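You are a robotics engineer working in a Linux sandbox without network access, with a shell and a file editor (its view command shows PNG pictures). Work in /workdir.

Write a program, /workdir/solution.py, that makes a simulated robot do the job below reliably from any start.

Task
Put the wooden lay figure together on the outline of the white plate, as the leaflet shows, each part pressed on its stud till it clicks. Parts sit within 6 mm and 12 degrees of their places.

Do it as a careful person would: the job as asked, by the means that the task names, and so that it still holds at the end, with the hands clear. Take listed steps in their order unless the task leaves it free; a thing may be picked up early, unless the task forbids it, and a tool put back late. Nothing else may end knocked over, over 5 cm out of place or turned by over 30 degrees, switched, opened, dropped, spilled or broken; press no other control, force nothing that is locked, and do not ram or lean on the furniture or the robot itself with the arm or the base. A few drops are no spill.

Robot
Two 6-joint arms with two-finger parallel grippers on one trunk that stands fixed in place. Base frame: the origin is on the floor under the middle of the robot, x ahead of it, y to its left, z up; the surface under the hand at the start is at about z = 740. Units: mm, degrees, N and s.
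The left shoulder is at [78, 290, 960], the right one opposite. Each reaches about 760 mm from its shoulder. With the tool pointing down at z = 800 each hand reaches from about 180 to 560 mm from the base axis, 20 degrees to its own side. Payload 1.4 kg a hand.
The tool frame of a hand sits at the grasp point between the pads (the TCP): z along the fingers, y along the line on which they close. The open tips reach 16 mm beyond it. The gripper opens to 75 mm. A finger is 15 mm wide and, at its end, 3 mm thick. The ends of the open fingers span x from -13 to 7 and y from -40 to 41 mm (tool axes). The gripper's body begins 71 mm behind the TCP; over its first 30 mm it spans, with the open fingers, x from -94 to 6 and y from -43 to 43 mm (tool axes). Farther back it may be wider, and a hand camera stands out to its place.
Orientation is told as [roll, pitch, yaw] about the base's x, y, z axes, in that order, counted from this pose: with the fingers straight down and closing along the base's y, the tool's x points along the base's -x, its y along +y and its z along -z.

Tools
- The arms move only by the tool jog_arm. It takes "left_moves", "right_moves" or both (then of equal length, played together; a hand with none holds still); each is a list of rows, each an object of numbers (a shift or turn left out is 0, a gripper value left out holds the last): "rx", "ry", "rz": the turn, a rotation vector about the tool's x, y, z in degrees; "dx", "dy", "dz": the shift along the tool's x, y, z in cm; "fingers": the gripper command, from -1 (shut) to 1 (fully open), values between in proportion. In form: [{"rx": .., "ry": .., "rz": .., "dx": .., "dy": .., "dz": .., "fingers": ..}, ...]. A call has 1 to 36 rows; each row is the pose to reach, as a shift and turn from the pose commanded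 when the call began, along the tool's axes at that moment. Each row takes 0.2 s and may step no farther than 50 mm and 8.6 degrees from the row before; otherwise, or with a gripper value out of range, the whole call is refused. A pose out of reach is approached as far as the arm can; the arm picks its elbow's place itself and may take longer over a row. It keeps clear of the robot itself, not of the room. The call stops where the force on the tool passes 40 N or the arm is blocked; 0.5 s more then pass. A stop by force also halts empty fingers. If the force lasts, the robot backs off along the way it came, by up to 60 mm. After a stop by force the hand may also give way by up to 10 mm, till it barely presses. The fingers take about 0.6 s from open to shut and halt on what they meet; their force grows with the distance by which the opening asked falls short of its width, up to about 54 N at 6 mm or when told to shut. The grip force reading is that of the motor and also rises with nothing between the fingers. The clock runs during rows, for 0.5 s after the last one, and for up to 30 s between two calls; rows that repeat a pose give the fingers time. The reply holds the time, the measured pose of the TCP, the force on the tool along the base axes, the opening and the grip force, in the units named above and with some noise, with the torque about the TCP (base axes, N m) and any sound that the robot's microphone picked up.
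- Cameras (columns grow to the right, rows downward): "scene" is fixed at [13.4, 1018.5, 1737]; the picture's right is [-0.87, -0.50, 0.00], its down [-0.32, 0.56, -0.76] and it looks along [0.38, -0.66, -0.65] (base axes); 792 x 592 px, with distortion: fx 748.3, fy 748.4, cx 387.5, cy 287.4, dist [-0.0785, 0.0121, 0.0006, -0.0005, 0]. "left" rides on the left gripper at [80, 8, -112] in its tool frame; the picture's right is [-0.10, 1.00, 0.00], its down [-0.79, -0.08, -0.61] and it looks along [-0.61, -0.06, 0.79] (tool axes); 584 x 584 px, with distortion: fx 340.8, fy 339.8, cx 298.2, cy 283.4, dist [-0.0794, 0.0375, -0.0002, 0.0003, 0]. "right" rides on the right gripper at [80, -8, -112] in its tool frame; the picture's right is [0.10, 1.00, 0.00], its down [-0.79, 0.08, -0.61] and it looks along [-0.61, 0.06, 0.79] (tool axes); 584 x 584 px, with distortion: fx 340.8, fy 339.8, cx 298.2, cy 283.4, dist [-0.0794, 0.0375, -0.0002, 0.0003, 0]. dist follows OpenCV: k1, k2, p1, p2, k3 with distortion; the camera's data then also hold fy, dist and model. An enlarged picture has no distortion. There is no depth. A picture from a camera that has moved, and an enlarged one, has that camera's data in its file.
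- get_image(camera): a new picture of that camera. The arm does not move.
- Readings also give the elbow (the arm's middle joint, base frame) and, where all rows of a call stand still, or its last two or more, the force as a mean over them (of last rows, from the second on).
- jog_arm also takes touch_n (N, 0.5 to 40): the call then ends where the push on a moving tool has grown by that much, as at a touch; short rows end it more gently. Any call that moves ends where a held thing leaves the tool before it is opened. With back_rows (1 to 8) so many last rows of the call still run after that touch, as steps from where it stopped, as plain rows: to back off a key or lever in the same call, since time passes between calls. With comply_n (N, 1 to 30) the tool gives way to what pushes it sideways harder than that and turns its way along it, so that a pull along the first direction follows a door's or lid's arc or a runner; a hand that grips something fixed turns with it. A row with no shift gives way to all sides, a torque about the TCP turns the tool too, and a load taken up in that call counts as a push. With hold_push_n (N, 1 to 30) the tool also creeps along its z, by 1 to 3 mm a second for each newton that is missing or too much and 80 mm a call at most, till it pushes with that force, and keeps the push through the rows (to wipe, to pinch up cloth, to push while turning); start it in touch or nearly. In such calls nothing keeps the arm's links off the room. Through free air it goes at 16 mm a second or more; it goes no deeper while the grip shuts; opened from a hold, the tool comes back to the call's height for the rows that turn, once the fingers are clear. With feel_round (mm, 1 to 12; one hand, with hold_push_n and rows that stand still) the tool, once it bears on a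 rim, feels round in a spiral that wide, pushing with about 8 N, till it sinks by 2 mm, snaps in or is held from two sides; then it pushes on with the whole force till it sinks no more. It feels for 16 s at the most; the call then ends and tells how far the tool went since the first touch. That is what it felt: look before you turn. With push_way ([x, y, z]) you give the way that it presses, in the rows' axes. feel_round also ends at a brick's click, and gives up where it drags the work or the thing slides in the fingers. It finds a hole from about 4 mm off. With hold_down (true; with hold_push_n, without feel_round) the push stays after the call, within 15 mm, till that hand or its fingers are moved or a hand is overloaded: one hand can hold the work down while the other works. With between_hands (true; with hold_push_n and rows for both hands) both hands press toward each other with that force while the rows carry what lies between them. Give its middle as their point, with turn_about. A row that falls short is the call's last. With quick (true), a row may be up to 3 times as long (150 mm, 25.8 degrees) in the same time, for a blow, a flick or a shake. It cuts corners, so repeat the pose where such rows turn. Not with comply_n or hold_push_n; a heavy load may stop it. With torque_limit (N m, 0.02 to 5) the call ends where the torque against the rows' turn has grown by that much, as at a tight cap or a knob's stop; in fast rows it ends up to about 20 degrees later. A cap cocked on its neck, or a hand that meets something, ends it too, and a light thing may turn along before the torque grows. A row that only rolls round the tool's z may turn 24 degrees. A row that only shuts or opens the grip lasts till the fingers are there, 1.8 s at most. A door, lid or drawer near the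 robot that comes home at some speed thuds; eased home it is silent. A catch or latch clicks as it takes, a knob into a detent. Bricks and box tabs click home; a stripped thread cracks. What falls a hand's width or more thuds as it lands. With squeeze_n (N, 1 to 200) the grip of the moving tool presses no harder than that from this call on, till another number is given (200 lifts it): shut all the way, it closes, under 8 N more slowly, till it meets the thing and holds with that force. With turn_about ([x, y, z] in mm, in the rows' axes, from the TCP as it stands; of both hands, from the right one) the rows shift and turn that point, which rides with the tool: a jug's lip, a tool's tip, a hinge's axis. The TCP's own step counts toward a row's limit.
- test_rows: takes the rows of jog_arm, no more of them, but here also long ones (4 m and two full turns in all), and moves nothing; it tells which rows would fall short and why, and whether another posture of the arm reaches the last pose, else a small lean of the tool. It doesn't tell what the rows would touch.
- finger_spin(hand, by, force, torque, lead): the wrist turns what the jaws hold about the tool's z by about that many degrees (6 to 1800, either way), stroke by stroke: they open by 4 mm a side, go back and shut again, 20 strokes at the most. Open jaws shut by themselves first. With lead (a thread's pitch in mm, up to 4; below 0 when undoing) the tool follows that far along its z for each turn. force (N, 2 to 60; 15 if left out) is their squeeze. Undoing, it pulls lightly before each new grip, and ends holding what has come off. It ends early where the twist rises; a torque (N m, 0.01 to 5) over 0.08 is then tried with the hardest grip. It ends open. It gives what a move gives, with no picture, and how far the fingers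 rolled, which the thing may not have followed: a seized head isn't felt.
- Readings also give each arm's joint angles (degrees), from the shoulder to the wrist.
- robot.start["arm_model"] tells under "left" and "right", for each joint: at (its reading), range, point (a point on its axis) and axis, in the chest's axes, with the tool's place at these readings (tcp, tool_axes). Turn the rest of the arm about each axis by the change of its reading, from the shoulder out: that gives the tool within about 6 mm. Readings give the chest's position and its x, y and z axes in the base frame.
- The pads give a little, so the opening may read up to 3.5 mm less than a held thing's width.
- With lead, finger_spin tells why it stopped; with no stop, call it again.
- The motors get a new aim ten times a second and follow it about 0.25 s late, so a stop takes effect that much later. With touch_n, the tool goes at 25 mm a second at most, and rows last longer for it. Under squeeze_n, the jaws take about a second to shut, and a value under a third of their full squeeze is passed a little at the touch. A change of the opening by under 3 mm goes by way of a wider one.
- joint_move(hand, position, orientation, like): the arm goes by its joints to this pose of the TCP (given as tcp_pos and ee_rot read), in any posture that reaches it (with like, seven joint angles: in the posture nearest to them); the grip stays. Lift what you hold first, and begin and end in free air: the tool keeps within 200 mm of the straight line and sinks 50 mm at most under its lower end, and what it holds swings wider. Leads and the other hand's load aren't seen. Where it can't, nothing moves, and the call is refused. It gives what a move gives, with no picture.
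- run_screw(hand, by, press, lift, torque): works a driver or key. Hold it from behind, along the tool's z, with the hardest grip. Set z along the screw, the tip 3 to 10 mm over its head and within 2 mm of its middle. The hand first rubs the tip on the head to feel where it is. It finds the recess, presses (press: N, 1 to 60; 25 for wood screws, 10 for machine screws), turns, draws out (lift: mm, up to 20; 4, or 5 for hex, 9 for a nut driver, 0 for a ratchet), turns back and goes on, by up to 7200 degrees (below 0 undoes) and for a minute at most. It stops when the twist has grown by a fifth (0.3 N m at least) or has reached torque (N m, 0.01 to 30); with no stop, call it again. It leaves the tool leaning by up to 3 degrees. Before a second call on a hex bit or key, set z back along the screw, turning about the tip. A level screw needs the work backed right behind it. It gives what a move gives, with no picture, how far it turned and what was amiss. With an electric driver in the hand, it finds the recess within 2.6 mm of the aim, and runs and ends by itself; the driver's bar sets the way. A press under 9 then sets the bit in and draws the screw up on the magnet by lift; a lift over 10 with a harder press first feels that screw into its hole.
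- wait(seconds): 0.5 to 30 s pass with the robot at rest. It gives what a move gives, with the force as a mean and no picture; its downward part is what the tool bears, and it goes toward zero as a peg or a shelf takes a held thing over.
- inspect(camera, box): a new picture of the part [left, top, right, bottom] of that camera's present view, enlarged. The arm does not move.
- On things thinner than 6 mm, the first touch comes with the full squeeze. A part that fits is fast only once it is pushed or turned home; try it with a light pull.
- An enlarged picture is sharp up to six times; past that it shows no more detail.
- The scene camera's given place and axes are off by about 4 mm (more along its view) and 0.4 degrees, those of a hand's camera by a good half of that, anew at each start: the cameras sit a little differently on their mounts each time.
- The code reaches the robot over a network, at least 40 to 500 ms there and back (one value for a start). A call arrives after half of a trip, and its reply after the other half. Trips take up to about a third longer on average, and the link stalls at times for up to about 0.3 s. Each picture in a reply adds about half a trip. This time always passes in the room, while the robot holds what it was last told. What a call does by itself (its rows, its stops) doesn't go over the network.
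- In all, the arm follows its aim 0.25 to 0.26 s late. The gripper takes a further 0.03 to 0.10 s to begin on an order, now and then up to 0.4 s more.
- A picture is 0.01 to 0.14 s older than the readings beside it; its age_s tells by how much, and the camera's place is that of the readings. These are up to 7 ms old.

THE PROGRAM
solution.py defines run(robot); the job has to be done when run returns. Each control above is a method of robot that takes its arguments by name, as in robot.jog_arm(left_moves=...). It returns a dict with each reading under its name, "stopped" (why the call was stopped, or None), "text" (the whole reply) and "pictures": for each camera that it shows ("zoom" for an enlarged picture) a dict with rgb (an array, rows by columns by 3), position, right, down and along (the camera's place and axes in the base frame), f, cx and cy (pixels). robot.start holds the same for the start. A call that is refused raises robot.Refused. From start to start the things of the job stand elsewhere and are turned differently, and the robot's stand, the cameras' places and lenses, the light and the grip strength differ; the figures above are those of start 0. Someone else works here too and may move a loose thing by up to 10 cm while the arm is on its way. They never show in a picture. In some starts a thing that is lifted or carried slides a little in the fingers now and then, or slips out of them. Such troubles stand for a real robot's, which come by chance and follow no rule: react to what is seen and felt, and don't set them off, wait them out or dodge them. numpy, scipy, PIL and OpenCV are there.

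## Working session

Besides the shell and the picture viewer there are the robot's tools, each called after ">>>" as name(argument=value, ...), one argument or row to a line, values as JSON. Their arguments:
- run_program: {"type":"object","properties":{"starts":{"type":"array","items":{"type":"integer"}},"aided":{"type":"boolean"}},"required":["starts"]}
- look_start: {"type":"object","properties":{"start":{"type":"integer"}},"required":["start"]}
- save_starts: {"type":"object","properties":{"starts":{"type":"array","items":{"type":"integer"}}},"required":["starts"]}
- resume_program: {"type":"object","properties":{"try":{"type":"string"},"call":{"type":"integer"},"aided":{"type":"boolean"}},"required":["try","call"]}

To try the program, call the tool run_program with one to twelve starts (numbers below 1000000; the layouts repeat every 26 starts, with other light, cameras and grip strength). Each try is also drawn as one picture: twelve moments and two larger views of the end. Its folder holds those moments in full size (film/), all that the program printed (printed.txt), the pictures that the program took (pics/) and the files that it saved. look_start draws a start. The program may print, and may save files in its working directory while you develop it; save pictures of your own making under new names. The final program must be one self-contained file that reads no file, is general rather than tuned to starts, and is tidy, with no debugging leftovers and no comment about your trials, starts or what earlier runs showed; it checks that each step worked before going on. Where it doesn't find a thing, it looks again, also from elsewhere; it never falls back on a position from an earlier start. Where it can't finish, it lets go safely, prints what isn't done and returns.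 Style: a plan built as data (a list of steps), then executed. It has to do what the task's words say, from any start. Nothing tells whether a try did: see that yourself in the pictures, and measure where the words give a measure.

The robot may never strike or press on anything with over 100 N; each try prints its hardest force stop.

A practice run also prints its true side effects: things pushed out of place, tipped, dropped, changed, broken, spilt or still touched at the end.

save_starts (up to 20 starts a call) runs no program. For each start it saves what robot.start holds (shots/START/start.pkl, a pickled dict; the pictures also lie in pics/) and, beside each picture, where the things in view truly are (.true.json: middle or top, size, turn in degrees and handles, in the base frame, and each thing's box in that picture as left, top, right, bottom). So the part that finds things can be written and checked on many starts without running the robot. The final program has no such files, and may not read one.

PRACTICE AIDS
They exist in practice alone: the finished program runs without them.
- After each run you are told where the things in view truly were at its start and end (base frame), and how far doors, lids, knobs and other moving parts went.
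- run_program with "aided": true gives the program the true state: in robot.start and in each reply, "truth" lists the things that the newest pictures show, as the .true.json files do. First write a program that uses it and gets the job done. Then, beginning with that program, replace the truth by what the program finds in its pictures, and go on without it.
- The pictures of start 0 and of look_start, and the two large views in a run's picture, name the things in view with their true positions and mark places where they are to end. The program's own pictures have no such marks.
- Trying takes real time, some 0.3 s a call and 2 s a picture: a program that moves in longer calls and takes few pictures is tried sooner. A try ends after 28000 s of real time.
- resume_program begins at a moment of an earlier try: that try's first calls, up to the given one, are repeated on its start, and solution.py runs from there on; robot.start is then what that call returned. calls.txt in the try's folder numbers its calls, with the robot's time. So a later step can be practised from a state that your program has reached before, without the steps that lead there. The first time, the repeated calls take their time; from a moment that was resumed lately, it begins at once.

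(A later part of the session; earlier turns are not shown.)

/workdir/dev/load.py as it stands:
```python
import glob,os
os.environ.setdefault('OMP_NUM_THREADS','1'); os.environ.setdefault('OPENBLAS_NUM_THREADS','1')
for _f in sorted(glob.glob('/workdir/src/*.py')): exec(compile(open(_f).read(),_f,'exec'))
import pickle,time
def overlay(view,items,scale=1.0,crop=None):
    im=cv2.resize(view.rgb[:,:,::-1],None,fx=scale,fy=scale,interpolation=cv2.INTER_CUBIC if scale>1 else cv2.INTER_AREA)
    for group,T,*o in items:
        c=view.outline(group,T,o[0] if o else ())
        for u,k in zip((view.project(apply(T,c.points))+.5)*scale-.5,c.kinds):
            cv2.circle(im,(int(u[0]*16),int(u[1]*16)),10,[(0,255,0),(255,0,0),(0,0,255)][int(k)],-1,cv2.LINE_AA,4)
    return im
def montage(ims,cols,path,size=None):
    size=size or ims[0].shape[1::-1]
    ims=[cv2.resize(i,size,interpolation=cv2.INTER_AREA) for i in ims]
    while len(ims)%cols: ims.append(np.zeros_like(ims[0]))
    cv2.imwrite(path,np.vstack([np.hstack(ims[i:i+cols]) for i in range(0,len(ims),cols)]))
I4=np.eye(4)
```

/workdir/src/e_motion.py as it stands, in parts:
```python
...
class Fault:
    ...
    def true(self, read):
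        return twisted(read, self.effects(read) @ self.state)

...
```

```bash
cd /workdir; cat dev/aid.py; cat tmp/feas.py | head -80; ls tmp runs shots/0 shots/0/pics
```

```text
from load import *
np.set_printoptions(linewidth=200,suppress=True,precision=1)
def truth_pose(t):
    name={'red handbag':'red bag'}.get(t['name'],t['name']); p=PARTS[name]
    c=p.corners@p.seat[:3,:3].T; mid=(c.min(0)+c.max(0))/2
    R=turn(Z*t['yaw']); return name,pose(R@p.seat[:3,:3],np.array(t['centre'])-R@mid)
def truths(r): return {t['name']:t for t in r.get('truth',[])}
def tshow(r,*names):
    d=truths(r)
    for n in names:
        t=d.get(n); print('   truth',n,t and (t['centre'],t['yaw'],t['tilt'],t['foot_top_z']))
def swing(arm,T):
    a,b=joints_for(arm.hand,arm.read)[0],joints_for(arm.hand,arm.fault.read(T))[0]
    n=1
    while True:
        path=[tool_for(arm.hand,a+(b-a)*i/n) for i in range(n+1)]
        if all(gap(u,v)[0]<45 and gap(u,v)[1]<8 for u,v in zip(path,path[1:])): break
        n+=1
    return arm.jog(path[1:])
def see_plate(arm,Tp,box=(100,0,500,400),reach=70,others=(),blind=(),moved=False):
    v=arm.look(box); own=v.blind; v.blind=own+list(blind); Tt=arm.tool; piv=apply(inv(Tp),Tt[:3,3])
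    f=v.search([(PLATE,I4)],Tp,(4,4,4,12,12,12),reach,pivot=piv,others=others)
    true=Tp@inv(f.T)@Tt; v.blind=own
    print('  plate share %.2f seen %.0f off'%(f.share,f.seen),twist_between(Tt,true))
    if f.share>.6 and f.seen>150 and moved:
        Tp[:]=pose(turn(Z*heading(f.T)),[*(f.T[:2,3]+(piv@(f.T[:3,:3]-turn(Z*heading(f.T))).T)[:2]),Tp[2,3]]); true=Tp@inv(f.T)@Tt; print('  plate now',Tp[:3,3],heading(Tp))
    if f.share>.6 and f.seen>150:
        arm.fault.learn(arm.read,true,f.spread*4+np.diag([.01,.01,.01,.03,.03,.03])**2); v.T=arm.tool@arm.mount
    return v,f
def grasp_pose(x,z,pitch=0,roll=0,yaw=0,flip=False,y=0):
    "tool in the part frame; (x,y,z) is where the middle of the finger tips lies"
    R=turn(Z*yaw)@turn(X*roll)@turn(Y*pitch)@turn(Z*180*flip)@DOWN
    return pose(R,np.array([x,y,z])-R@[1.2,0,FINGER_TIP])
def forces(arm): return np.array(arm.reply[arm.hand+'_wrist_force'])
N=[0]
def save(v,items,name):
    N[0]+=1; cv2.imwrite('%02d_%s.png'%(N[0],name),overlay(v,items,1.0))
def brief(arm):
    t=arm.reply['text'].split('\n'); return [l for l in t if not l.startswith(('left_','right_','chest','t:')) and 'joints allow' not in l]
def settle(arm,T,point=np.zeros(3),tol=.5,n=5,quiet=False):
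    log=[]
    for i in range(n):
        e=apply(T,point)-apply(arm.tool,point); log.append(e.round(1).tolist())
        if norm(e[:2])<tol and abs(e[2])<2*tol: break
        arm.jog([shifted(arm.read,e)])
    if not quiet: print('   settle',log)
def best_flip(hand,Ts,**k):
    def cost(G): 
        return max(max(abs(joints_for(hand,T@G)[0][5])-100,joints_for(hand,T@G)[1]-495) for T in Ts)
    return min((grasp_pose(flip=f,**k) for f in (0,1)),key=cost)
def locate(arm,name):
    tn={'red bag':'red handbag'}.get(name,name)
    for i in range(3):
        r=arm.robot.inspect(camera='scene',box=[0,0,792,592]) if i==0 else (arm.look((0,0,584,584)),arm.seen)[1]
        if tn in truths(r): return truth_pose(truths(r)[tn])[1]
def pick(arm,name,Pp,G,opening=75,**o):
    part=PARTS[name]; tn={'red bag':'red handbag'}.get(name,name)
    swing(arm,pose(arm.tool[:3,:3],[*arm.tool[:2,3]*.9,max(arm.tool[2,3],860)]))
    for i in range(3):
        swing(arm,shifted(Pp@G,[0,0,90])); arm.grip(opening); arm.look((0,0,584,584))
        P2=truth_pose(truths(arm.seen)[tn])[1]; moved=gap(P2,Pp)[0]>5; Pp=P2
        if not moved: break
    for h in (45,28):
        arm.line(shifted(Pp@G,[0,0,h]))
        v=arm.look((100,0,500,400)); f=v.search([(part,I4)],Pp,(3,3,5,10,10,10),60); save(v,[([(part,I4)],f.T)],'pick')
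        print('part %.2f %.0f'%(f.share,f.seen),twist_between(Pp,f.T),np.sqrt(np.diag(f.spread)).round(2).tolist())
        true=Pp@inv(f.T)@arm.tool; arm.fault.learn(arm.read,true,np.diag([.7,.7,.7,.5,.5,.5])**2)
    arm.line(shifted(Pp@G,[0,0,22])); settle(arm,shifted(Pp@G,[0,0,20]),tol=1); arm.line(Pp@G,pace=8); print('at',twist_between(Pp@G,arm.tool),forces(arm))
    arm.grip(0,**o); print('width',arm.width,arm.reply[arm.hand+'_grasp_force'],forces(arm))
    arm.line(shifted(arm.tool,[0,0,50]))
    v=arm.look((150,100,450,400)); f=v.search([(part,I4)],arm.tool@inv(G),(5,5,5,4,4,4),40); save(v,[([(part,I4)],f.T)],'held'); tshow(arm.seen,tn)
    print('held %.2f %.0f'%(f.share,f.seen),'in part frame',twist_between(I4,G@inv(arm.tool)@f.T),np.sqrt(np.diag(f.spread)).round(2).tolist())
    return inv(f.T)@arm.tool
def over(arm,name,G,Tp,done,Ts=None):
    part=PARTS[name]; Ts=Tp@part.seat if Ts is None else Ts; others=[(PARTS[n],Tp@PARTS[n].seat) for n in done]
    swing(arm,shifted(Ts@G,[0,0,70])); rel=inv(Tp)@Ts; see_plate(arm,Tp,blind=[(part,inv(G@arm.mount))],others=others,moved=True); Ts=Tp@rel
    top=STUD_TOP-EYE_BOTTOM if part.parent else PLATE_STUD_TOP
    for h in (top+18,top+8,top+3):
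        arm.line(shifted(Ts@G,[0,0,h+2]),pace=8); settle(arm,shifted(Ts@G,[0,0,h]),inv(G)[:3,3],tol=1 if h>top+5 else .4)
        v,f=see_plate(arm,Tp,blind=[(part,inv(G@arm.mount))],reach=20,others=others)
        f=v.fit([(part,I4)],arm.tool@inv(G),(3,3,3,2,2,2)); G=inv(f.T)@arm.tool
        print(h,'part %.2f'%f.share,twist_between(Ts,f.T)); save(v,[([(part,I4)],f.T),([(PLATE,I4)],Tp,[(part,f.T)]+others)],'over')
    settle(arm,shifted(Ts@G,[0,0,top+1.5]),inv(G)[:3,3],tol=.4)
    return G
def push(arm,name,G,Ts,step=2,limit=30,n=25):
    for i in range(n):
        arm.jog([shifted(arm.read,[0,0,-step])]); print('   ',twist_between(Ts,arm.tool@inv(G)),forces(arm))
        if arm.reply['stopped'] or 'snap' in arm.reply['text'] or forces(arm)[2]>limit: break
def after(arm,name,Ts,G,opening=None):
    part=PARTS[name]; tn={'red bag':'red handbag'}.get(name,name)
    v=arm.look((150,100,450,400)); save(v,[],'pressed'); tshow(arm.seen,tn)
    arm.grip(opening or arm.width+8); print(brief(arm)); arm.line(shifted(arm.tool,[0,0,60])); print(brief(arm))
    v=arm.look((100,0,500,400)); save(v,[],'end'); tshow(arm.seen,tn)
def slack(hand,T):
    q,s=joints_for(hand,T); return min((q-JOINT_RANGE[:,0]).min(),(JOINT_RANGE[:,1]-q).min(),(512-s)*.7,25)
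def choose(hand,Ts,x,z,pitches=range(-40,41,5),**k):
    Gs=[(grasp_pose(x,z+abs(np.sin(np.radians(p)))*4,pitch=p,flip=f,**k),p,f) for p in pitches for f in (0,1)]
    sc=[min(min(slack(hand,T@G),slack(hand,shifted(T@G,[0,0,60]))) for T in Ts)-.05*abs(p) for G,p,f in Gs]; i=int(np.argmax(sc)); print('choose',Gs[i][1:],sc[i]); return Gs[i][0],sc[i]
def put(arm,T,G):
    swing(arm,shifted(T@G,[0,0,60])); arm.line(shifted(T@G,[0,0,15])); arm.line(shifted(T@G,[0,0,-8]),touch_n=3); print('put',twist_between(T,arm.tool@inv(G)))
    arm.grip(min(75,arm.width+16)); arm.line(shifted(arm.tool,[0,0,60]))
def now(arm,name):
    arm.look((0,0,584,584)); return truth_pose(truths(arm.seen)[{'red bag':'red handbag'}.get(name,name)])[1]

def resumed(robot,path):
    fl,fr,ml,mr=pickle.load(open(path,'rb')); out=[]
    for h,f,m in (('left',fl,ml),('right',fr,mr)):
        a=Arm.__new__(Arm); a.robot,a.hand,a.fault,a.mount=robot,h,f,m; a.take(robot.start); out.append(a)
    return out
def scene_truth(robot): return truths(robot.inspect(camera='scene',box=[0,0,792,592]))
_jog=Arm.jog
def _logged(self,*a,**k):
    r=_jog(self,*a,**k)
    odd=[l for l in brief(self) if not l.startswith('stops so far')]
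    if odd: print('   !!',r['t'],self.hand,odd)
    return r
Arm.jog=_logged
def seatgrasp(hand,name,Tp,Pp=None,fam=None,off=0):
    res=pickle.load(open('/workdir/tmp/feas.pkl','rb'))[name]; p=PARTS[name]; best=[]
    for f,Gs,pitch,flip,yaw in res:
        if fam and f!=fam: continue
        G=inv(p.seat)@Gs; Ts=[Tp@p.seat@pose(turn(Z*off))]+([Pp] if Pp is not None else [])
        best.append((min(min(slack(hand,T@G),slack(hand,shifted(T@G,[0,0,60]))) for T in Ts)-.05*abs(pitch),f,pitch,flip,yaw,G))
    b=max(best,key=lambda b:b[0]); print('seatgrasp',b[:5],b[5][:3,3]); return b[5],b[0]
def staged(arm,arm2,name,Pp,Tp,spot,x,z,fam=None,off=0):
    best=[]
    import io,contextlib
    with contextlib.redirect_stdout(io.StringIO()):
        for a in range(-180,180,20):
            S=pose(turn(Z*a),[0,0,749]); S=shifted(S,[*(spot-apply(S,PARTS[name].middle)[:2]),0])
            G1,s1=choose(arm.hand,[Pp,S],x,z,pitches=range(-30,31,10)); G2,s2=seatgrasp(arm2.hand,name,Tp,S,fam,off); best.append((min(s1,s2)+.1*(s1+s2),S,G1,s1,s2))
    b=max(best,key=lambda b:b[0]); print('staged',heading(b[1]),b[3:]); return b[1],b[2]
def park(arm): swing(arm,pose(arm.tool[:3,:3],[*arm.tool[:2,3]*.9,max(arm.tool[2,3],860)])); swing(arm,pose(DOWN,[250,450*SIDE[arm.hand],960]))
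import sys; sys.path.insert(0,'dev')
from aid import *
def hmap(parts):
    gx,gy=np.meshgrid(np.arange(-350,350.),np.arange(-200,200.),indexing='ij'); H=np.zeros(gx.shape,np.float32)
    for p in parts:
        c=apply(p.seat,p.corners); k=(gx>=c[:,0].min()-1)&(gx<=c[:,0].max()+1)&(gy>=c[:,1].min()-1)&(gy<=c[:,1].max()+1)
        P=apply(inv(p.seat),np.c_[gx[k],gy[k],0*gx[k]])
        for s in p.solids:
            n=s.planes; a=P@n[:,:3].T+n[:,3]; t=-a/(n[:,2]+1e-9)
            top=np.where(n[:,2]+1e-9>0,t,99).min(1); bot=np.where(n[:,2]+1e-9<0,t,-99).max(1)
            H[k]=np.maximum(H[k],np.where(top>=bot,top,0))
    return cv2.dilate(H,cv2.getStructuringElement(cv2.MORPH_ELLIPSE,(5,5)))
def gpts(w,extra):
    pts=[]
    for z in np.r_[16:-13:-2,-16:-72:-5]:
        x0,x1,y0,y1=[np.interp(-z,-FINGER[:,0],FINGER[:,i]) for i in (1,2,3,4)]
        for x in (x0,x1):
            for y in np.linspace(y0,y1+extra,4): pts+=[[x,w/2+y,z],[x,-w/2-y,z]]
    pts+=[[x,y,z] for x in (-96,8) for y in (-46,46) for z in (-66,-101)]+[[x,y,z] for x in (70,100) for y in (-20,20) for z in (-100,-130)]
    return np.array(pts)
names=list(PARTS); res={}
for i,n in enumerate(names):
    p=PARTS[n]; H=hmap([PARTS[m] for m in names[:i]]); cands=[]
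    for fam in ('body','eye'):
        if fam=='body':
            if p.kind=='chest': continue
            if p.kind=='pelvis': sites=[(6,0,54,3)]
            else:
                h=p.plan[9:][::-1]; sl=np.gradient(h[:,1],h[:,0]); sites=[(x,0,2*w,3) for (x,w),s in zip(h[1:-1],sl[1:-1]) if abs(s)<.2]
        else:
            if p.kind=='pelvis': continue
            sites=[(0,y,16,9.5) for y in (-30,-15,0,15,30)]
        for x,yaw,w,z in sites:
            P=gpts(w,2.5)
            for pitch in range(-50,51,5):
                for flip in (0,1):
                    G=grasp_pose(x,z+5*abs(np.sin(np.radians(pitch))),pitch=pitch,yaw=yaw,flip=flip); Q=apply(p.seat@G,P)
                    ij=np.clip(np.round(Q[:,:2]+[350,200]).astype(int),0,[699,399])
                    if (Q[:,2]-H[ij[:,0],ij[:,1]]).min()<1.5: continue
                    if fam=='eye':
                        Q=apply(G,gpts(w+1,2.5))
                        if p.solids[0].depth(Q).min()<1.5: continue
                    cands.append((fam,p.seat@G,pitch,flip,yaw))
    res[n]=cands
pickle.dump(res,open('tmp/feas.pkl','wb'))
for yaw in (-90,):
  for py in (-100,0,60):
    print('plate y',py,'yaw',yaw)
    for n in names:
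        row=[]
        for fam in ('body','eye'):
            c=[c for c in res[n] if c[0]==fam]
            for hand in SIDE:
                best=0
                if c:
                    Gs=np.array([x[1] for x in c])
                    for px in range(380,720,5):
                        T=pose(turn(Z*yaw),[px,py,758])@Gs
                        if (reachable(hand,T,8,503)&reachable(hand,shifted(T,[0,0,30]),8,505)).any(): best=px
                row.append(best)
        print('  ',n.ljust(16),row)
runs:
002_start1
003_start0
004_start5
005_start5
006_start0
006_start1
006_start10
006_start11
006_start2
006_start3
006_start4
006_start5
006_start6
006_start7
006_start8
006_start9
007_start2
007_start8
008_start8
009_start8
010_start8
011_start8
012_start8
013_start8
014_start0
014_start1
014_start2
014_start3
014_start4
014_start5

shots/0:
pics
start.pkl

shots/0/pics:
000_left.json
000_left.png
000_left.true.json
000_right.json
000_right.png
000_right.true.json
000_scene.json
000_scene.png
000_scene.true.json

tmp:
avg.npy
avg.png
avg.py
err0.py
err1.py
err2.pkl
err8.pkl
extract.py
feas.pkl
feas.py
fit0.pkl
fit0.py
fit1.pkl
fit1.py
fitkin.py
grip.py
lag.py
leaf.png
m0.png
m1.png
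m2.png
mont2.py
mont3.py
mont4.py
montage.py
outline.pkl
p0.png
p1.png
p2.png
p3.png
p4.png
p5.png
pl0.py
plates.pkl
prof.py
rect.py
rect0.png
rect1.png
rect10.png
rect11.png
rect2.png
rect3.png
rect4.png
rect5.png
rect6.png
rect7.png
rect8.png
rect9.png
sv.py
```

View /workdir/start0/pics/000_scene.png

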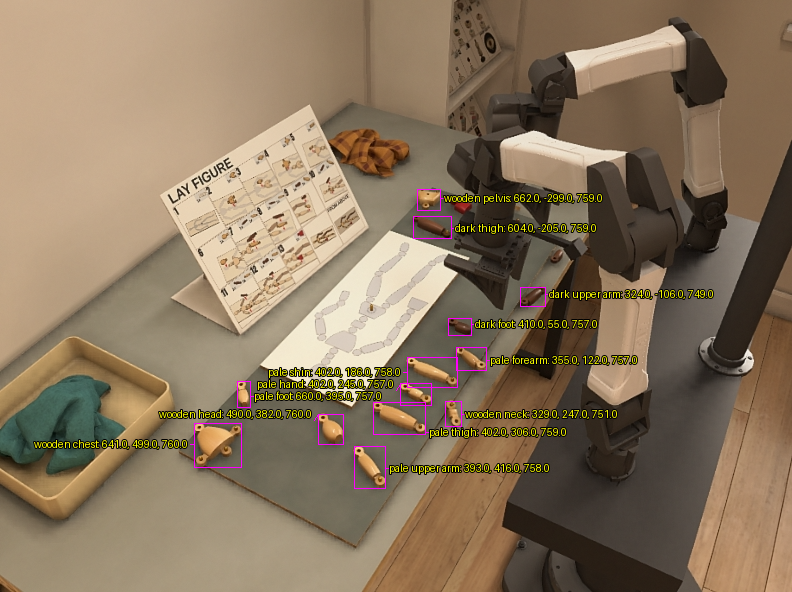

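View /workdir/start0/pics/000_left.png

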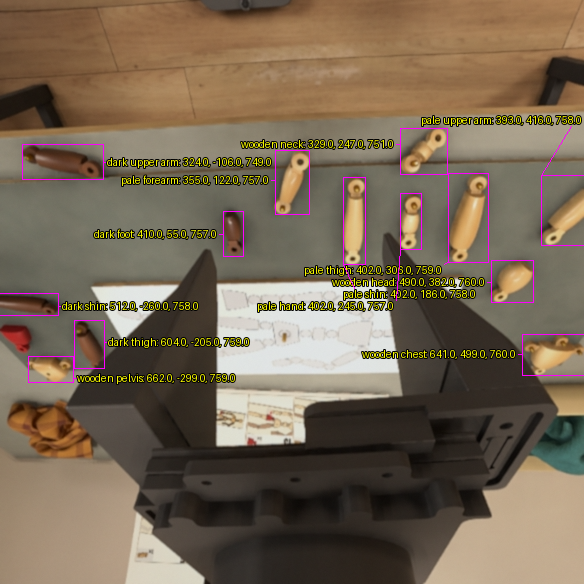

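```bash
cd /workdir; cat tmp/pl0.py | head -30; cat > tmp/q0.py <<'E'
import sys; sys.path.insert(0,'dev')
from aid import *
import json
for s in range(12):
    d=pickle.load(open(f'runs/006_start{s}/shots.pkl','rb'))
    if s==0: print(type(d),len(d),[ (k if not isinstance(k,(dict,tuple,list)) else type(k)) for k in d][:20])
    seen={}
    for c in ('scene','left','right'):
        t=json.load(open(f'shots/{s}/pics/000_{c}.true.json'))
        if s==0 and c=='scene': print(str(t)[:900])
        for x in (t if isinstance(t,list) else t['things']): seen[x['name']]=x
    print(s,len(seen),[(n,x['tilt'],x['foot_top_z']) for n,x in seen.items() if x['tilt']>3])
E
python tmp/q0.py; python tmp/feas.py
```

```text
import sys; sys.path.insert(0,'dev')
from aid import *
ims=[];res={}
for s in range(12):
    D=pickle.load(open(f'runs/006_start{s}/shots.pkl','rb'))['shots']
    sh=D[0]; pic=sh['pic'] if isinstance(sh,dict) and 'pic' in sh else sh
    if s==0: print(type(sh), [type(x) for x in sh] if isinstance(sh,tuple) else sh.keys(), len(D))
    if isinstance(pic,tuple): pic=[x for x in pic if isinstance(x,dict) and 'rgb' in x][0]
    if 'dist' in pic:
        K=np.array([[pic['f'],0,pic['cx']],[0,pic['fy'],pic['cy']],[0,0,1]]); pic=dict(pic,rgb=cv2.undistort(pic['rgb'],K,np.array(pic['dist'])))
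    v=View(pic); t=time.time(); gs=plate_guesses(v)
    fs=[v.fit([(PLATE,I4)],T,(.01,.01,3,8,8,.01),(6,4,3,2,2)) for T in gs]
    print(s,'%.1f'%(time.time()-t),[(f.T[:2,3].round(1).tolist(),round(heading(f.T),1).item(),round(float(f.share),2)) for f in fs],v.T[:3,3])
    T=max(fs,key=lambda f:f.share).T; res[s]=T
    g=np.stack(np.meshgrid(np.arange(-750,750,2.),np.arange(400,-380,-2.)),-1); P=apply(T,np.concatenate([g,np.full(g.shape[:2]+(1,),-9.)],-1))
    im=cv2.remap(v.rgb[:,:,::-1],v.project(P).astype(np.float32),None,cv2.INTER_LINEAR)
    for x in (-550,550): cv2.line(im,(int((x+750)/2),0),(int((x+750)/2),390),(0,255,0),1)
    for y in (100,-250): cv2.line(im,(0,int((400-y)/2)),(750,int((400-y)/2)),(0,255,0),1)
    ims.append(im)
pickle.dump(res,open('tmp/plates.pkl','wb'))
montage(ims,3,'tmp/p0.png',(600,312))
<class 'dict'> 2 ['shots', 'c']
{'time_s': 0.0, 'things': [{'name': 'wooden pelvis', 'centre': [662.0, -299.0, 759.0], 'size': [71.0, 54.0, 20.0], 'yaw': -72.0, 'tilt': 0, 'foot_top_z': [749.0, 769.0], 'box': [417, 189, 440, 210]}, {'name': 'wooden waist', 'centre': [484.0, -369.0, 755.0], 'size': [52.0, 26.0, 19.0], 'yaw': 173.0, 'tilt': 31, 'foot_top_z': [738.0, 771.0]}, {'name': 'wooden chest', 'centre': [641.0, 499.0, 760.0], 'size': [80.0, 93.0, 22.0], 'yaw': -8.0, 'tilt': 0, 'foot_top_z': [749.0, 771.0], 'box': [194, 423, 241, 467]}, {'name': 'wooden neck', 'centre': [329.0, 247.0, 751.0], 'size': [46.0, 18.0, 17.0], 'yaw': 127.0, 'tilt': 30, 'foot_top_z': [731.0, 771.0], 'box': [445, 401, 461, 426]}, {'name': 'wooden head', 'centre': [490.0, 382.0, 760.0], 'size': [55.0, 30.0, 22.0], 'yaw': -28.0, 'tilt': 0, 'foot_top_z': [749.0, 771.0], 'box': [318, 414, 343, 444]}, {'name': 'pale thigh', 'centre': [402.0, 306.
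0 16 [('wooden waist', 31, [738.0, 771.0]), ('wooden neck', 30, [731.0, 771.0])]
1 16 [('wooden neck', 24, [740.0, 774.0]), ('pale shin', 154, [735.0, 762.0]), ('pale foot', 91, [727.0, 770.0])]
2 16 [('wooden chest', 8, [740.0, 775.0])]
3 16 [('wooden pelvis', 12, [740.0, 774.0])]
4 16 [('wooden pelvis', 12, [740.0, 772.0])]
5 16 [('pale upper arm', 19, [733.0, 776.0]), ('dark shin', 7, [740.0, 770.0])]
6 16 [('pale foot', 131, [731.0, 769.0]), ('dark forearm', 20, [734.0, 775.0])]
7 16 [('wooden neck', 28, [732.0, 770.0]), ('wooden head', 19, [734.0, 775.0])]
8 16 []
9 16 [('pale foot', 91, [727.0, 770.0]), ('pale upper arm', 22, [738.0, 776.0]), ('dark forearm', 89, [721.0, 775.0])]
10 16 [('wooden waist', 27, [737.0, 771.0]), ('pale upper arm', 15, [739.0, 775.0]), ('dark foot', 30, [731.0, 772.0])]
11 16 []
plate y -100 yaw -90
   wooden pelvis    [535, 585, 0, 0]
   wooden waist     [550, 595, 490, 530]
   wooden chest     [0, 0, 485, 510]
   wooden neck      [595, 525, 590, 430]
   wooden head      [600, 535, 595, 520]
   dark thigh       [490, 525, 420, 525]
   pale thigh       [495, 640, 440, 610]
   dark shin        [395, 555, 0, 555]
   pale shin        [455, 615, 390, 620]
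   dark foot        [0, 565, 0, 540]
   pale foot        [0, 665, 0, 660]
   dark upper arm   [600, 430, 0, 385]
   pale upper arm   [525, 715, 0, 690]
   dark forearm     [420, 565, 0, 0]
   pale forearm     [640, 635, 0, 640]
   dark hand        [490, 475, 435, 515]
   pale hand        [600, 655, 610, 700]
   red bag          [545, 650, 585, 650]
plate y 0 yaw -90
   wooden pelvis    [575, 575, 0, 0]
   wooden waist     [570, 570, 540, 475]
   wooden chest     [0, 0, 535, 440]
   wooden neck      [595, 465, 595, 0]
   wooden head      [595, 475, 595, 455]
   dark thigh       [555, 495, 495, 495]
   pale thigh       [550, 645, 515, 590]
   dark shin        [465, 570, 0, 565]
   pale shin        [535, 630, 495, 630]
   dark foot        [420, 530, 0, 525]
   pale foot        [425, 690, 485, 685]
   dark upper arm   [630, 0, 0, 0]
   pale upper arm   [605, 690, 605, 640]
   dark forearm     [445, 535, 0, 0]
   pale forearm     [665, 615, 0, 615]
   dark hand        [535, 455, 465, 495]
   pale hand        [640, 645, 645, 680]
   red bag          [610, 645, 630, 640]
plate y 60 yaw -90
   wooden pelvis    [585, 560, 0, 0]
   wooden waist     [575, 545, 555, 420]
   wooden chest     [0, 0, 555, 0]
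   wooden neck      [590, 415, 590, 0]
   wooden head      [580, 420, 585, 400]
   dark thigh       [575, 485, 520, 470]
   pale thigh       [565, 635, 540, 565]
   dark shin        [490, 575, 0, 560]
   pale shin        [565, 635, 535, 625]
   dark foot        [475, 510, 420, 510]
   pale foot        [475, 695, 530, 685]
   dark upper arm   [635, 0, 0, 0]
   pale upper arm   [655, 650, 650, 595]
   dark forearm     [465, 510, 0, 0]
   pale forearm     [670, 590, 0, 585]
   dark hand        [550, 440, 475, 475]
   pale hand        [650, 630, 660, 660]
   red bag          [630, 635, 645, 625]
```

```bash
cd /workdir; python tmp/pl0.py | cut -c1-200
```

```text
<class 'dict'> dict_keys(['kind', 'pic', 'truth']) 5
0 0.4 [([578.3, 95.2], -90.1, 0.89), ([581.9, 78.3], 90.0, 0.25), ([608.2, 93.3], -98.0, 0.14)] [  13.4 1018.5 1737. ]
1 0.4 [([529.4, -92.1], -89.9, 0.79), ([532.9, -111.8], 90.1, 0.23), ([566.0, -104.7], 99.6, 0.14)] [  13.9 -891.3 1926. ]
2 0.4 [([520.9, -6.2], -90.1, 0.84), ([524.3, -23.5], 89.9, 0.23), ([540.7, -9.6], -97.9, 0.13)] [ 317.4  651.  1675. ]
3 0.4 [([679.4, 44.9], -90.0, 0.68), ([683.9, 27.7], 90.3, 0.19), ([696.2, 38.7], -97.7, 0.2)] [ 172.9  551.9 1679.5]
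4 0.4 [([567.6, -116.9], 90.0, 0.24), ([563.8, -99.1], -90.0, 0.84), ([565.5, -115.1], 99.1, 0.15)] [ 131.3  415.7 1713. ]
5 0.4 [([630.3, 94.6], -89.9, 0.89), ([633.8, 76.1], 90.1, 0.24), ([639.8, 92.9], -94.4, 0.23)] [ 126.1 -422.5 1753.5]
6 0.4 [([624.4, -101.3], -90.0, 0.43), ([628.0, -120.1], 90.0, 0.27), ([532.7, 436.8], 110.6, 0.18)] [ -327.4 -1314.2  1833.8]
7 0.4 [([534.4, -11.5], -89.7, 0.72), ([538.0, -29.2], 90.3, 0.28), ([537.2, -25.8], 98.5, 0.18)] [  95.6 1309.5 2116.2]
8 0.4 [([527.2, -3.1], -89.8, 0.8), ([530.8, -21.6], 90.3, 0.24), ([655.2, 123.3], -0.1, 0.2)] [  73.4 -839.7 1919.9]
9 0.4 [([577.6, 44.3], -89.8, 0.82), ([581.0, 26.1], 90.2, 0.25), ([604.1, 33.4], 97.9, 0.15)] [ 309.6 -820.6 1412.2]
10 0.4 [([582.5, -59.9], 89.8, 0.26), ([578.9, -42.2], -90.2, 0.84), ([593.8, -43.1], -95.8, 0.22)] [-334.2  814.7 2248.8]
11 0.4 [([575.4, -7.8], -89.6, 0.81), ([578.8, -26.0], 90.5, 0.23), ([592.3, -13.4], -97.0, 0.15)] [ 117.    10.5 2245.9]
```

View /workdir/tmp/p0.png

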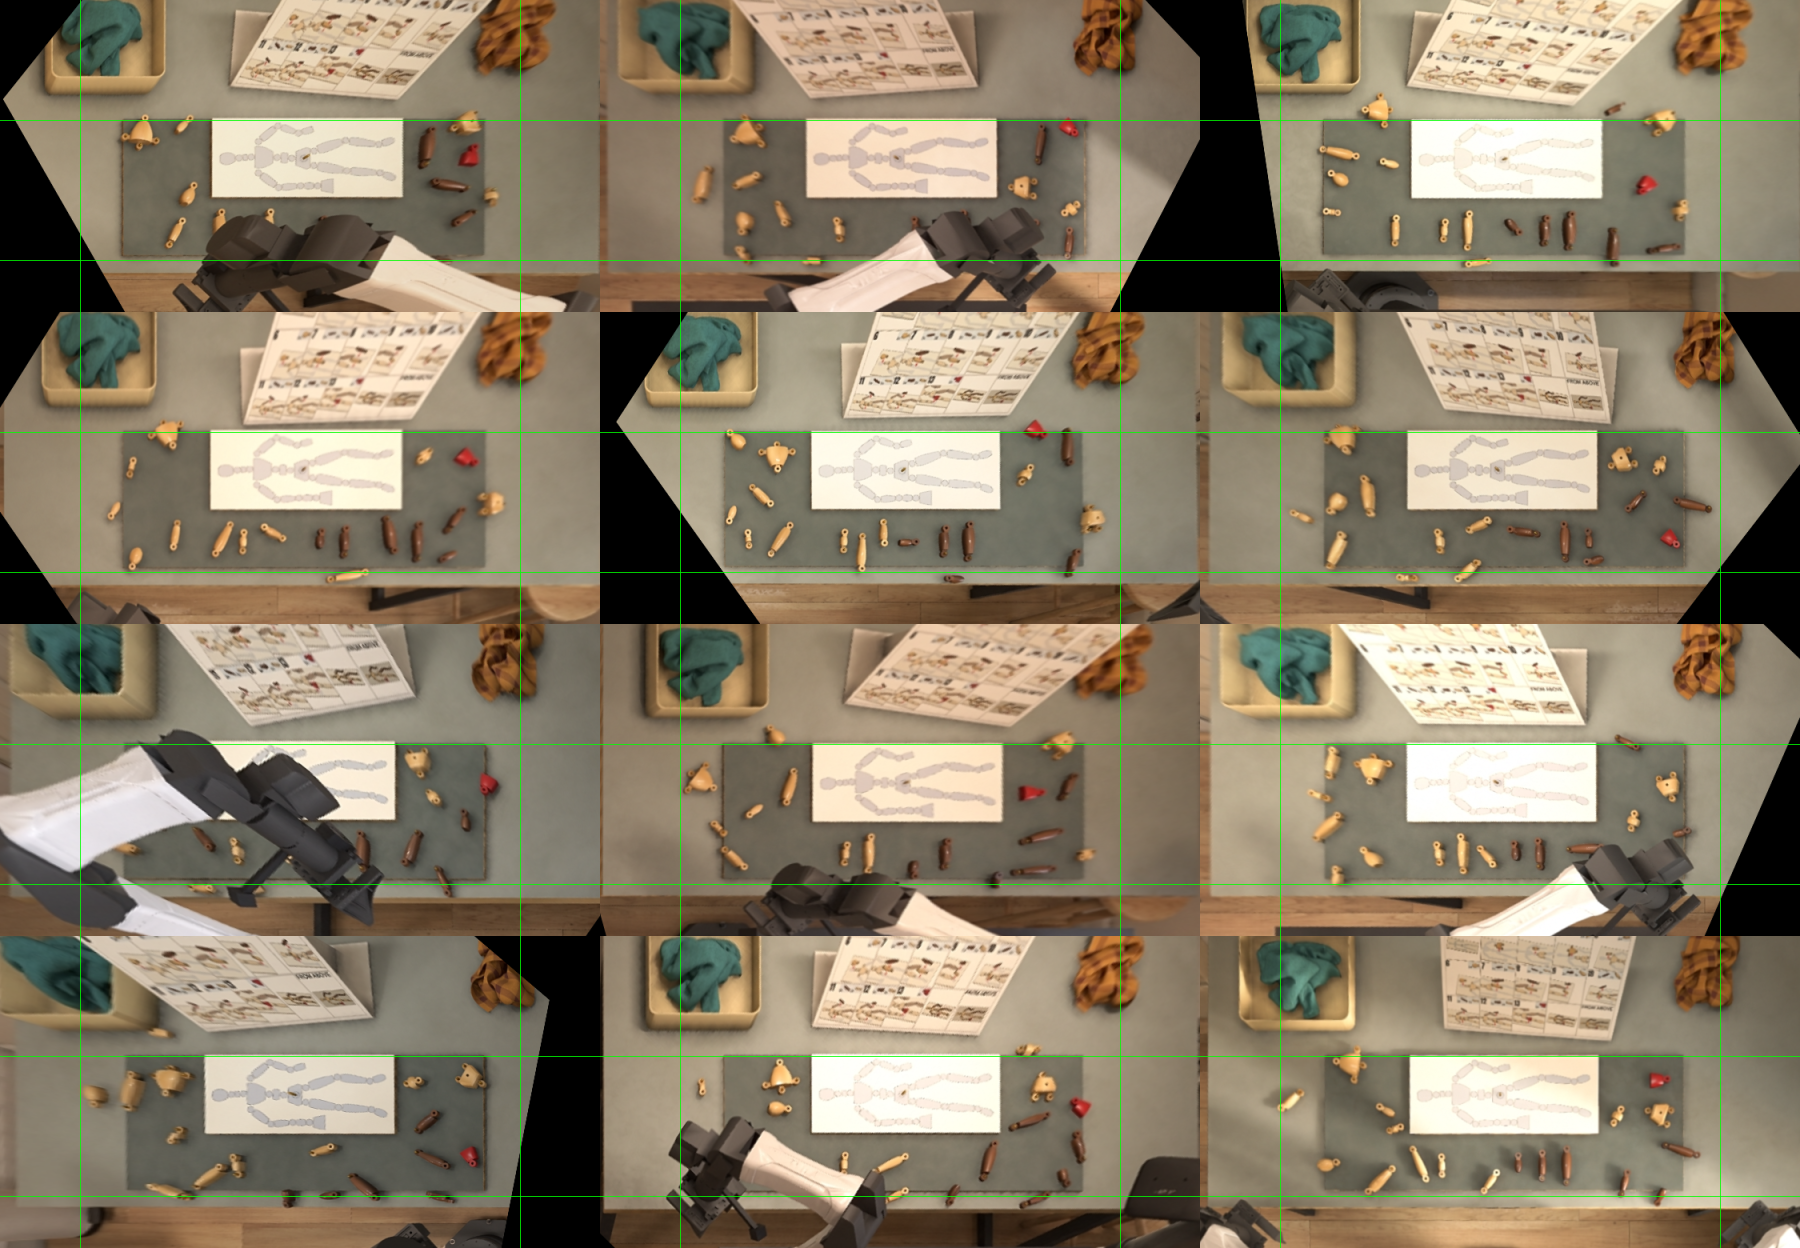

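```bash
cd /workdir; cat > tmp/q1.py <<'E'
import sys; sys.path.insert(0,'dev')
from aid import *
D=pickle.load(open('runs/005_start5/shots.pkl','rb'))
print(type(D), len(D))
D=D['shots'] if isinstance(D,dict) else D
for sh in D[:8]:
    pic=sh['pic'] if isinstance(sh,dict) else [x for x in sh if isinstance(x,dict) and 'rgb' in x][0]
    print(pic['rgb'].shape,pic['f'],pic['cx'],pic['cy'],[k for k in pic])
D=pickle.load(open('runs/006_start0/shots.pkl','rb'))['shots']
for sh in D: pic=sh['pic']; print(sh['kind'],pic['rgb'].shape,pic['f'],pic['cx'],pic['cy'])
st=pickle.load(open('shots/0/start.pkl','rb')); print(st.keys()); print(st['text'][:1500]); print({k:v for k,v in st['pictures']['left'].items() if k!='rgb'})
E
python tmp/q1.py; cat runs/013_start8/printed.txt | tail -40 | cut -c1-220; cat runs/013_start8/calls.txt | tail -5 | cut -c1-200
```

```text
<class 'dict'> 2
(588, 792, 3) 3571.0 -527.5 -190.8 ['position', 'right', 'down', 'along', 'f', 'cx', 'cy', 'age_s', 'rgb']
(588, 792, 3) 3518.6 -716.6 -436.3 ['position', 'right', 'down', 'along', 'f', 'cx', 'cy', 'age_s', 'rgb']
(588, 792, 3) 3564.8 634.4 1126.7 ['position', 'right', 'down', 'along', 'f', 'cx', 'cy', 'age_s', 'rgb']
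(588, 792, 3) 3599.4 1181.0 435.8 ['position', 'right', 'down', 'along', 'f', 'cx', 'cy', 'age_s', 'rgb']
(588, 792, 3) 3561.7 1004.1 968.4 ['position', 'right', 'down', 'along', 'f', 'cx', 'cy', 'age_s', 'rgb']
(588, 792, 3) 3583.6 847.7 877.2 ['position', 'right', 'down', 'along', 'f', 'cx', 'cy', 'age_s', 'rgb']
(588, 792, 3) 3564.8 1263.9 829.3 ['position', 'right', 'down', 'along', 'f', 'cx', 'cy', 'age_s', 'rgb']
(588, 792, 3) 3540.0 1177.4 1047.9 ['position', 'right', 'down', 'along', 'f', 'cx', 'cy', 'age_s', 'rgb']
full (592, 792, 3) 748.3 387.5 287.4
zoom (588, 792, 3) 4772.8 245.6 440.0
zoom (588, 792, 3) 4553.7 417.2 241.3
zoom (588, 792, 3) 4318.1 587.0 47.3
zoom (588, 792, 3) 4069.1 756.6 -146.0
dict_keys(['stopped', 'text', 't', 'left_tcp_pos', 'left_ee_rot', 'left_wrist_force', 'left_wrist_torque', 'left_width', 'left_grasp_force', 'left_joint angles', 'left_elbow', 'right_tcp_pos', 'right_ee_rot', 'right_wrist_force', 'right_wrist_torque', 'right_width', 'right_grasp_force', 'right_joint angles', 'right_elbow', 'chest position', 'chest axes', 'pictures', 'arm_model'])
t: 0.0
left_tcp_pos: [300.9, 142.3, 965.3]
left_ee_rot: [-0.1, 0.4, -0.3]
left_wrist_force: [0.1, -1.0, -0.9]
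left_wrist_torque: [0.0, -0.02, -0.01]
left_width: 75.2
left_grasp_force: 0.1
left_joint angles: [28.8, 12.0, 0.0, 94.7, 73.6, 89.8, 28.6]
left_elbow: [125.7, 266.0, 1217.5]
right_tcp_pos: [316.5, -107.5, 964.9]
right_ee_rot: [0.4, -0.1, 0.2]
right_wrist_force: [0.9, -0.5, -0.4]
right_wrist_torque: [0.0, 0.03, -0.01]
right_width: 74.9
right_grasp_force: 0.2
right_joint angles: [32.5, 18.4, 0.0, 86.5, 74.8, 89.7, 32.3]
right_elbow: [147.6, -244.3, 1211.4]
chest position: [0.2, -0.2, 960.1]
chest axes: [[1.0, 0.0, 0.0], [0.0, 1.0, 0.0], [0.0, 0.0, 1.0]]
{'position': array([ 222.2,  150.5, 1077. ]), 'right': array([ 0.1,  1. , -0. ]), 'down': array([ 0.8, -0.1,  0.6]), 'along': array([ 0.6, -0.1, -0.8]), 'f': 340.8, 'cx': 298.2, 'cy': 283.4, 'fy': 339.8, 'dist': array([-0.1,  0. , -0. ,  0. ,  0. ]), 'model': 'radial', 'age_s': 0.112}
   settle [[3.5, 0.8, 2.2], [-1.9, -0.7, -2.9], [0.4, 0.7, 3.3], [-0.1, -0.3, 0.7]]
    [ 1.8  2.3 -0.2  0.2 -0.8  7.2] [ 2.   0.8 -0.9]
    [ 1.8  2.4 -0.2  0.3 -1.   6.9] [-0.8 -0.2 -0.6]
    [ 1.8  2.4 -0.2 -0.2 -1.1  5.3] [-0.3  0.5 -0.7]
    [ 1.9  2.  -0.1  1.5  0.1  7.7] [-2.6 -0.6  0.3]
    [ 1.9  2.1 -0.1  1.4  0.7  6.6] [-2.8 -1.1  0.5]
    [ 1.8  2.3 -0.2  0.  -0.3  2.6] [-1.5 -0.3 -0.4]
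    [ 1.9  2.2 -0.1 -0.3  0.3  1.8] [ 4.2  1.  -0.8]
    [ 1.9  2.2 -0.1  0.1  0.5  2. ] [ 1.6  0.1 -0.1]
    [ 1.9  2.2 -0.2  0.5 -0.2  1.3] [-2.4 -1.2  1. ]
   !! 211.1 right ['heard: snap']
    [ 1.8  2.1 -0.1  0.3 -0.8 -1. ] [ 0.9  1.2 -1.3]
   truth wooden waist ([530.0, 52.0, 768.0], -82.0, 1, [758.0, 778.0])
   truth wooden pelvis ([532.0, 7.0, 768.0], -89.0, 0, [758.0, 778.0])
   !! 213.2 right ['heard: pop']
[ 4.   0.9 -0.1] [0.01, 0.0, 0.0]
   truth wooden waist ([531.0, 52.0, 768.0], -84.0, 1, [758.0, 777.0])
   truth wooden pelvis ([532.0, 7.0, 768.0], -89.0, 0, [758.0, 778.0])
[ 3.4  0.5 -0.4] [-0.01, 0.0, -0.01]
   truth wooden waist ([532.0, 52.0, 768.0], -88.0, 1, [758.0, 777.0])
   truth wooden pelvis ([532.0, 7.0, 768.0], -89.0, 0, [758.0, 778.0])
[ 2.5 -0.1  0.7] [0.01, -0.03, 0.0]
   truth wooden waist ([533.0, 52.0, 768.0], -92.0, 0, [758.0, 777.0])
   truth wooden pelvis ([532.0, 7.0, 768.0], -89.0, 0, [758.0, 778.0])
   !! 219.1 right ['heard: snap']
[ 1.5  0.1 -1.7]
   truth wooden waist ([533.0, 52.0, 768.0], -92.0, 0, [758.0, 777.0])
   truth wooden pelvis ([532.0, 6.0, 768.0], -89.0, 0, [758.0, 778.0])
   !! 221.0 right ['heard: pop']
[ 0.2  0.9 -1.5]
   truth wooden waist ([533.0, 52.0, 770.0], -92.0, 0, [760.0, 780.0])
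   truth wooden pelvis ([532.0, 6.0, 768.0], -89.0, 0, [758.0, 778.0])
[-2.2 -1.6 -0.8]
   truth wooden waist ([534.0, 52.0, 777.0], -92.0, 1, [767.0, 787.0])
   truth wooden pelvis ([532.0, 6.0, 768.0], -89.0, 0, [758.0, 778.0])
   truth wooden waist ([535.0, 53.0, 775.0], -92.0, 1, [765.0, 784.0])
['stops so far: 1, the hardest at 40 N']
['stops so far: 1, the hardest at 40 N']
   truth wooden waist ([533.0, 51.0, 768.0], -93.0, 2, [758.0, 779.0])
   truth wooden pelvis ([532.0, 6.0, 768.0], -89.0, 0, [758.0, 778.0])
174 227.2 s jog_arm
175 228.6 s jog_arm
176 229.1 s inspect
177 230.7 s jog_arm
178 234.9 s jog_arm
```

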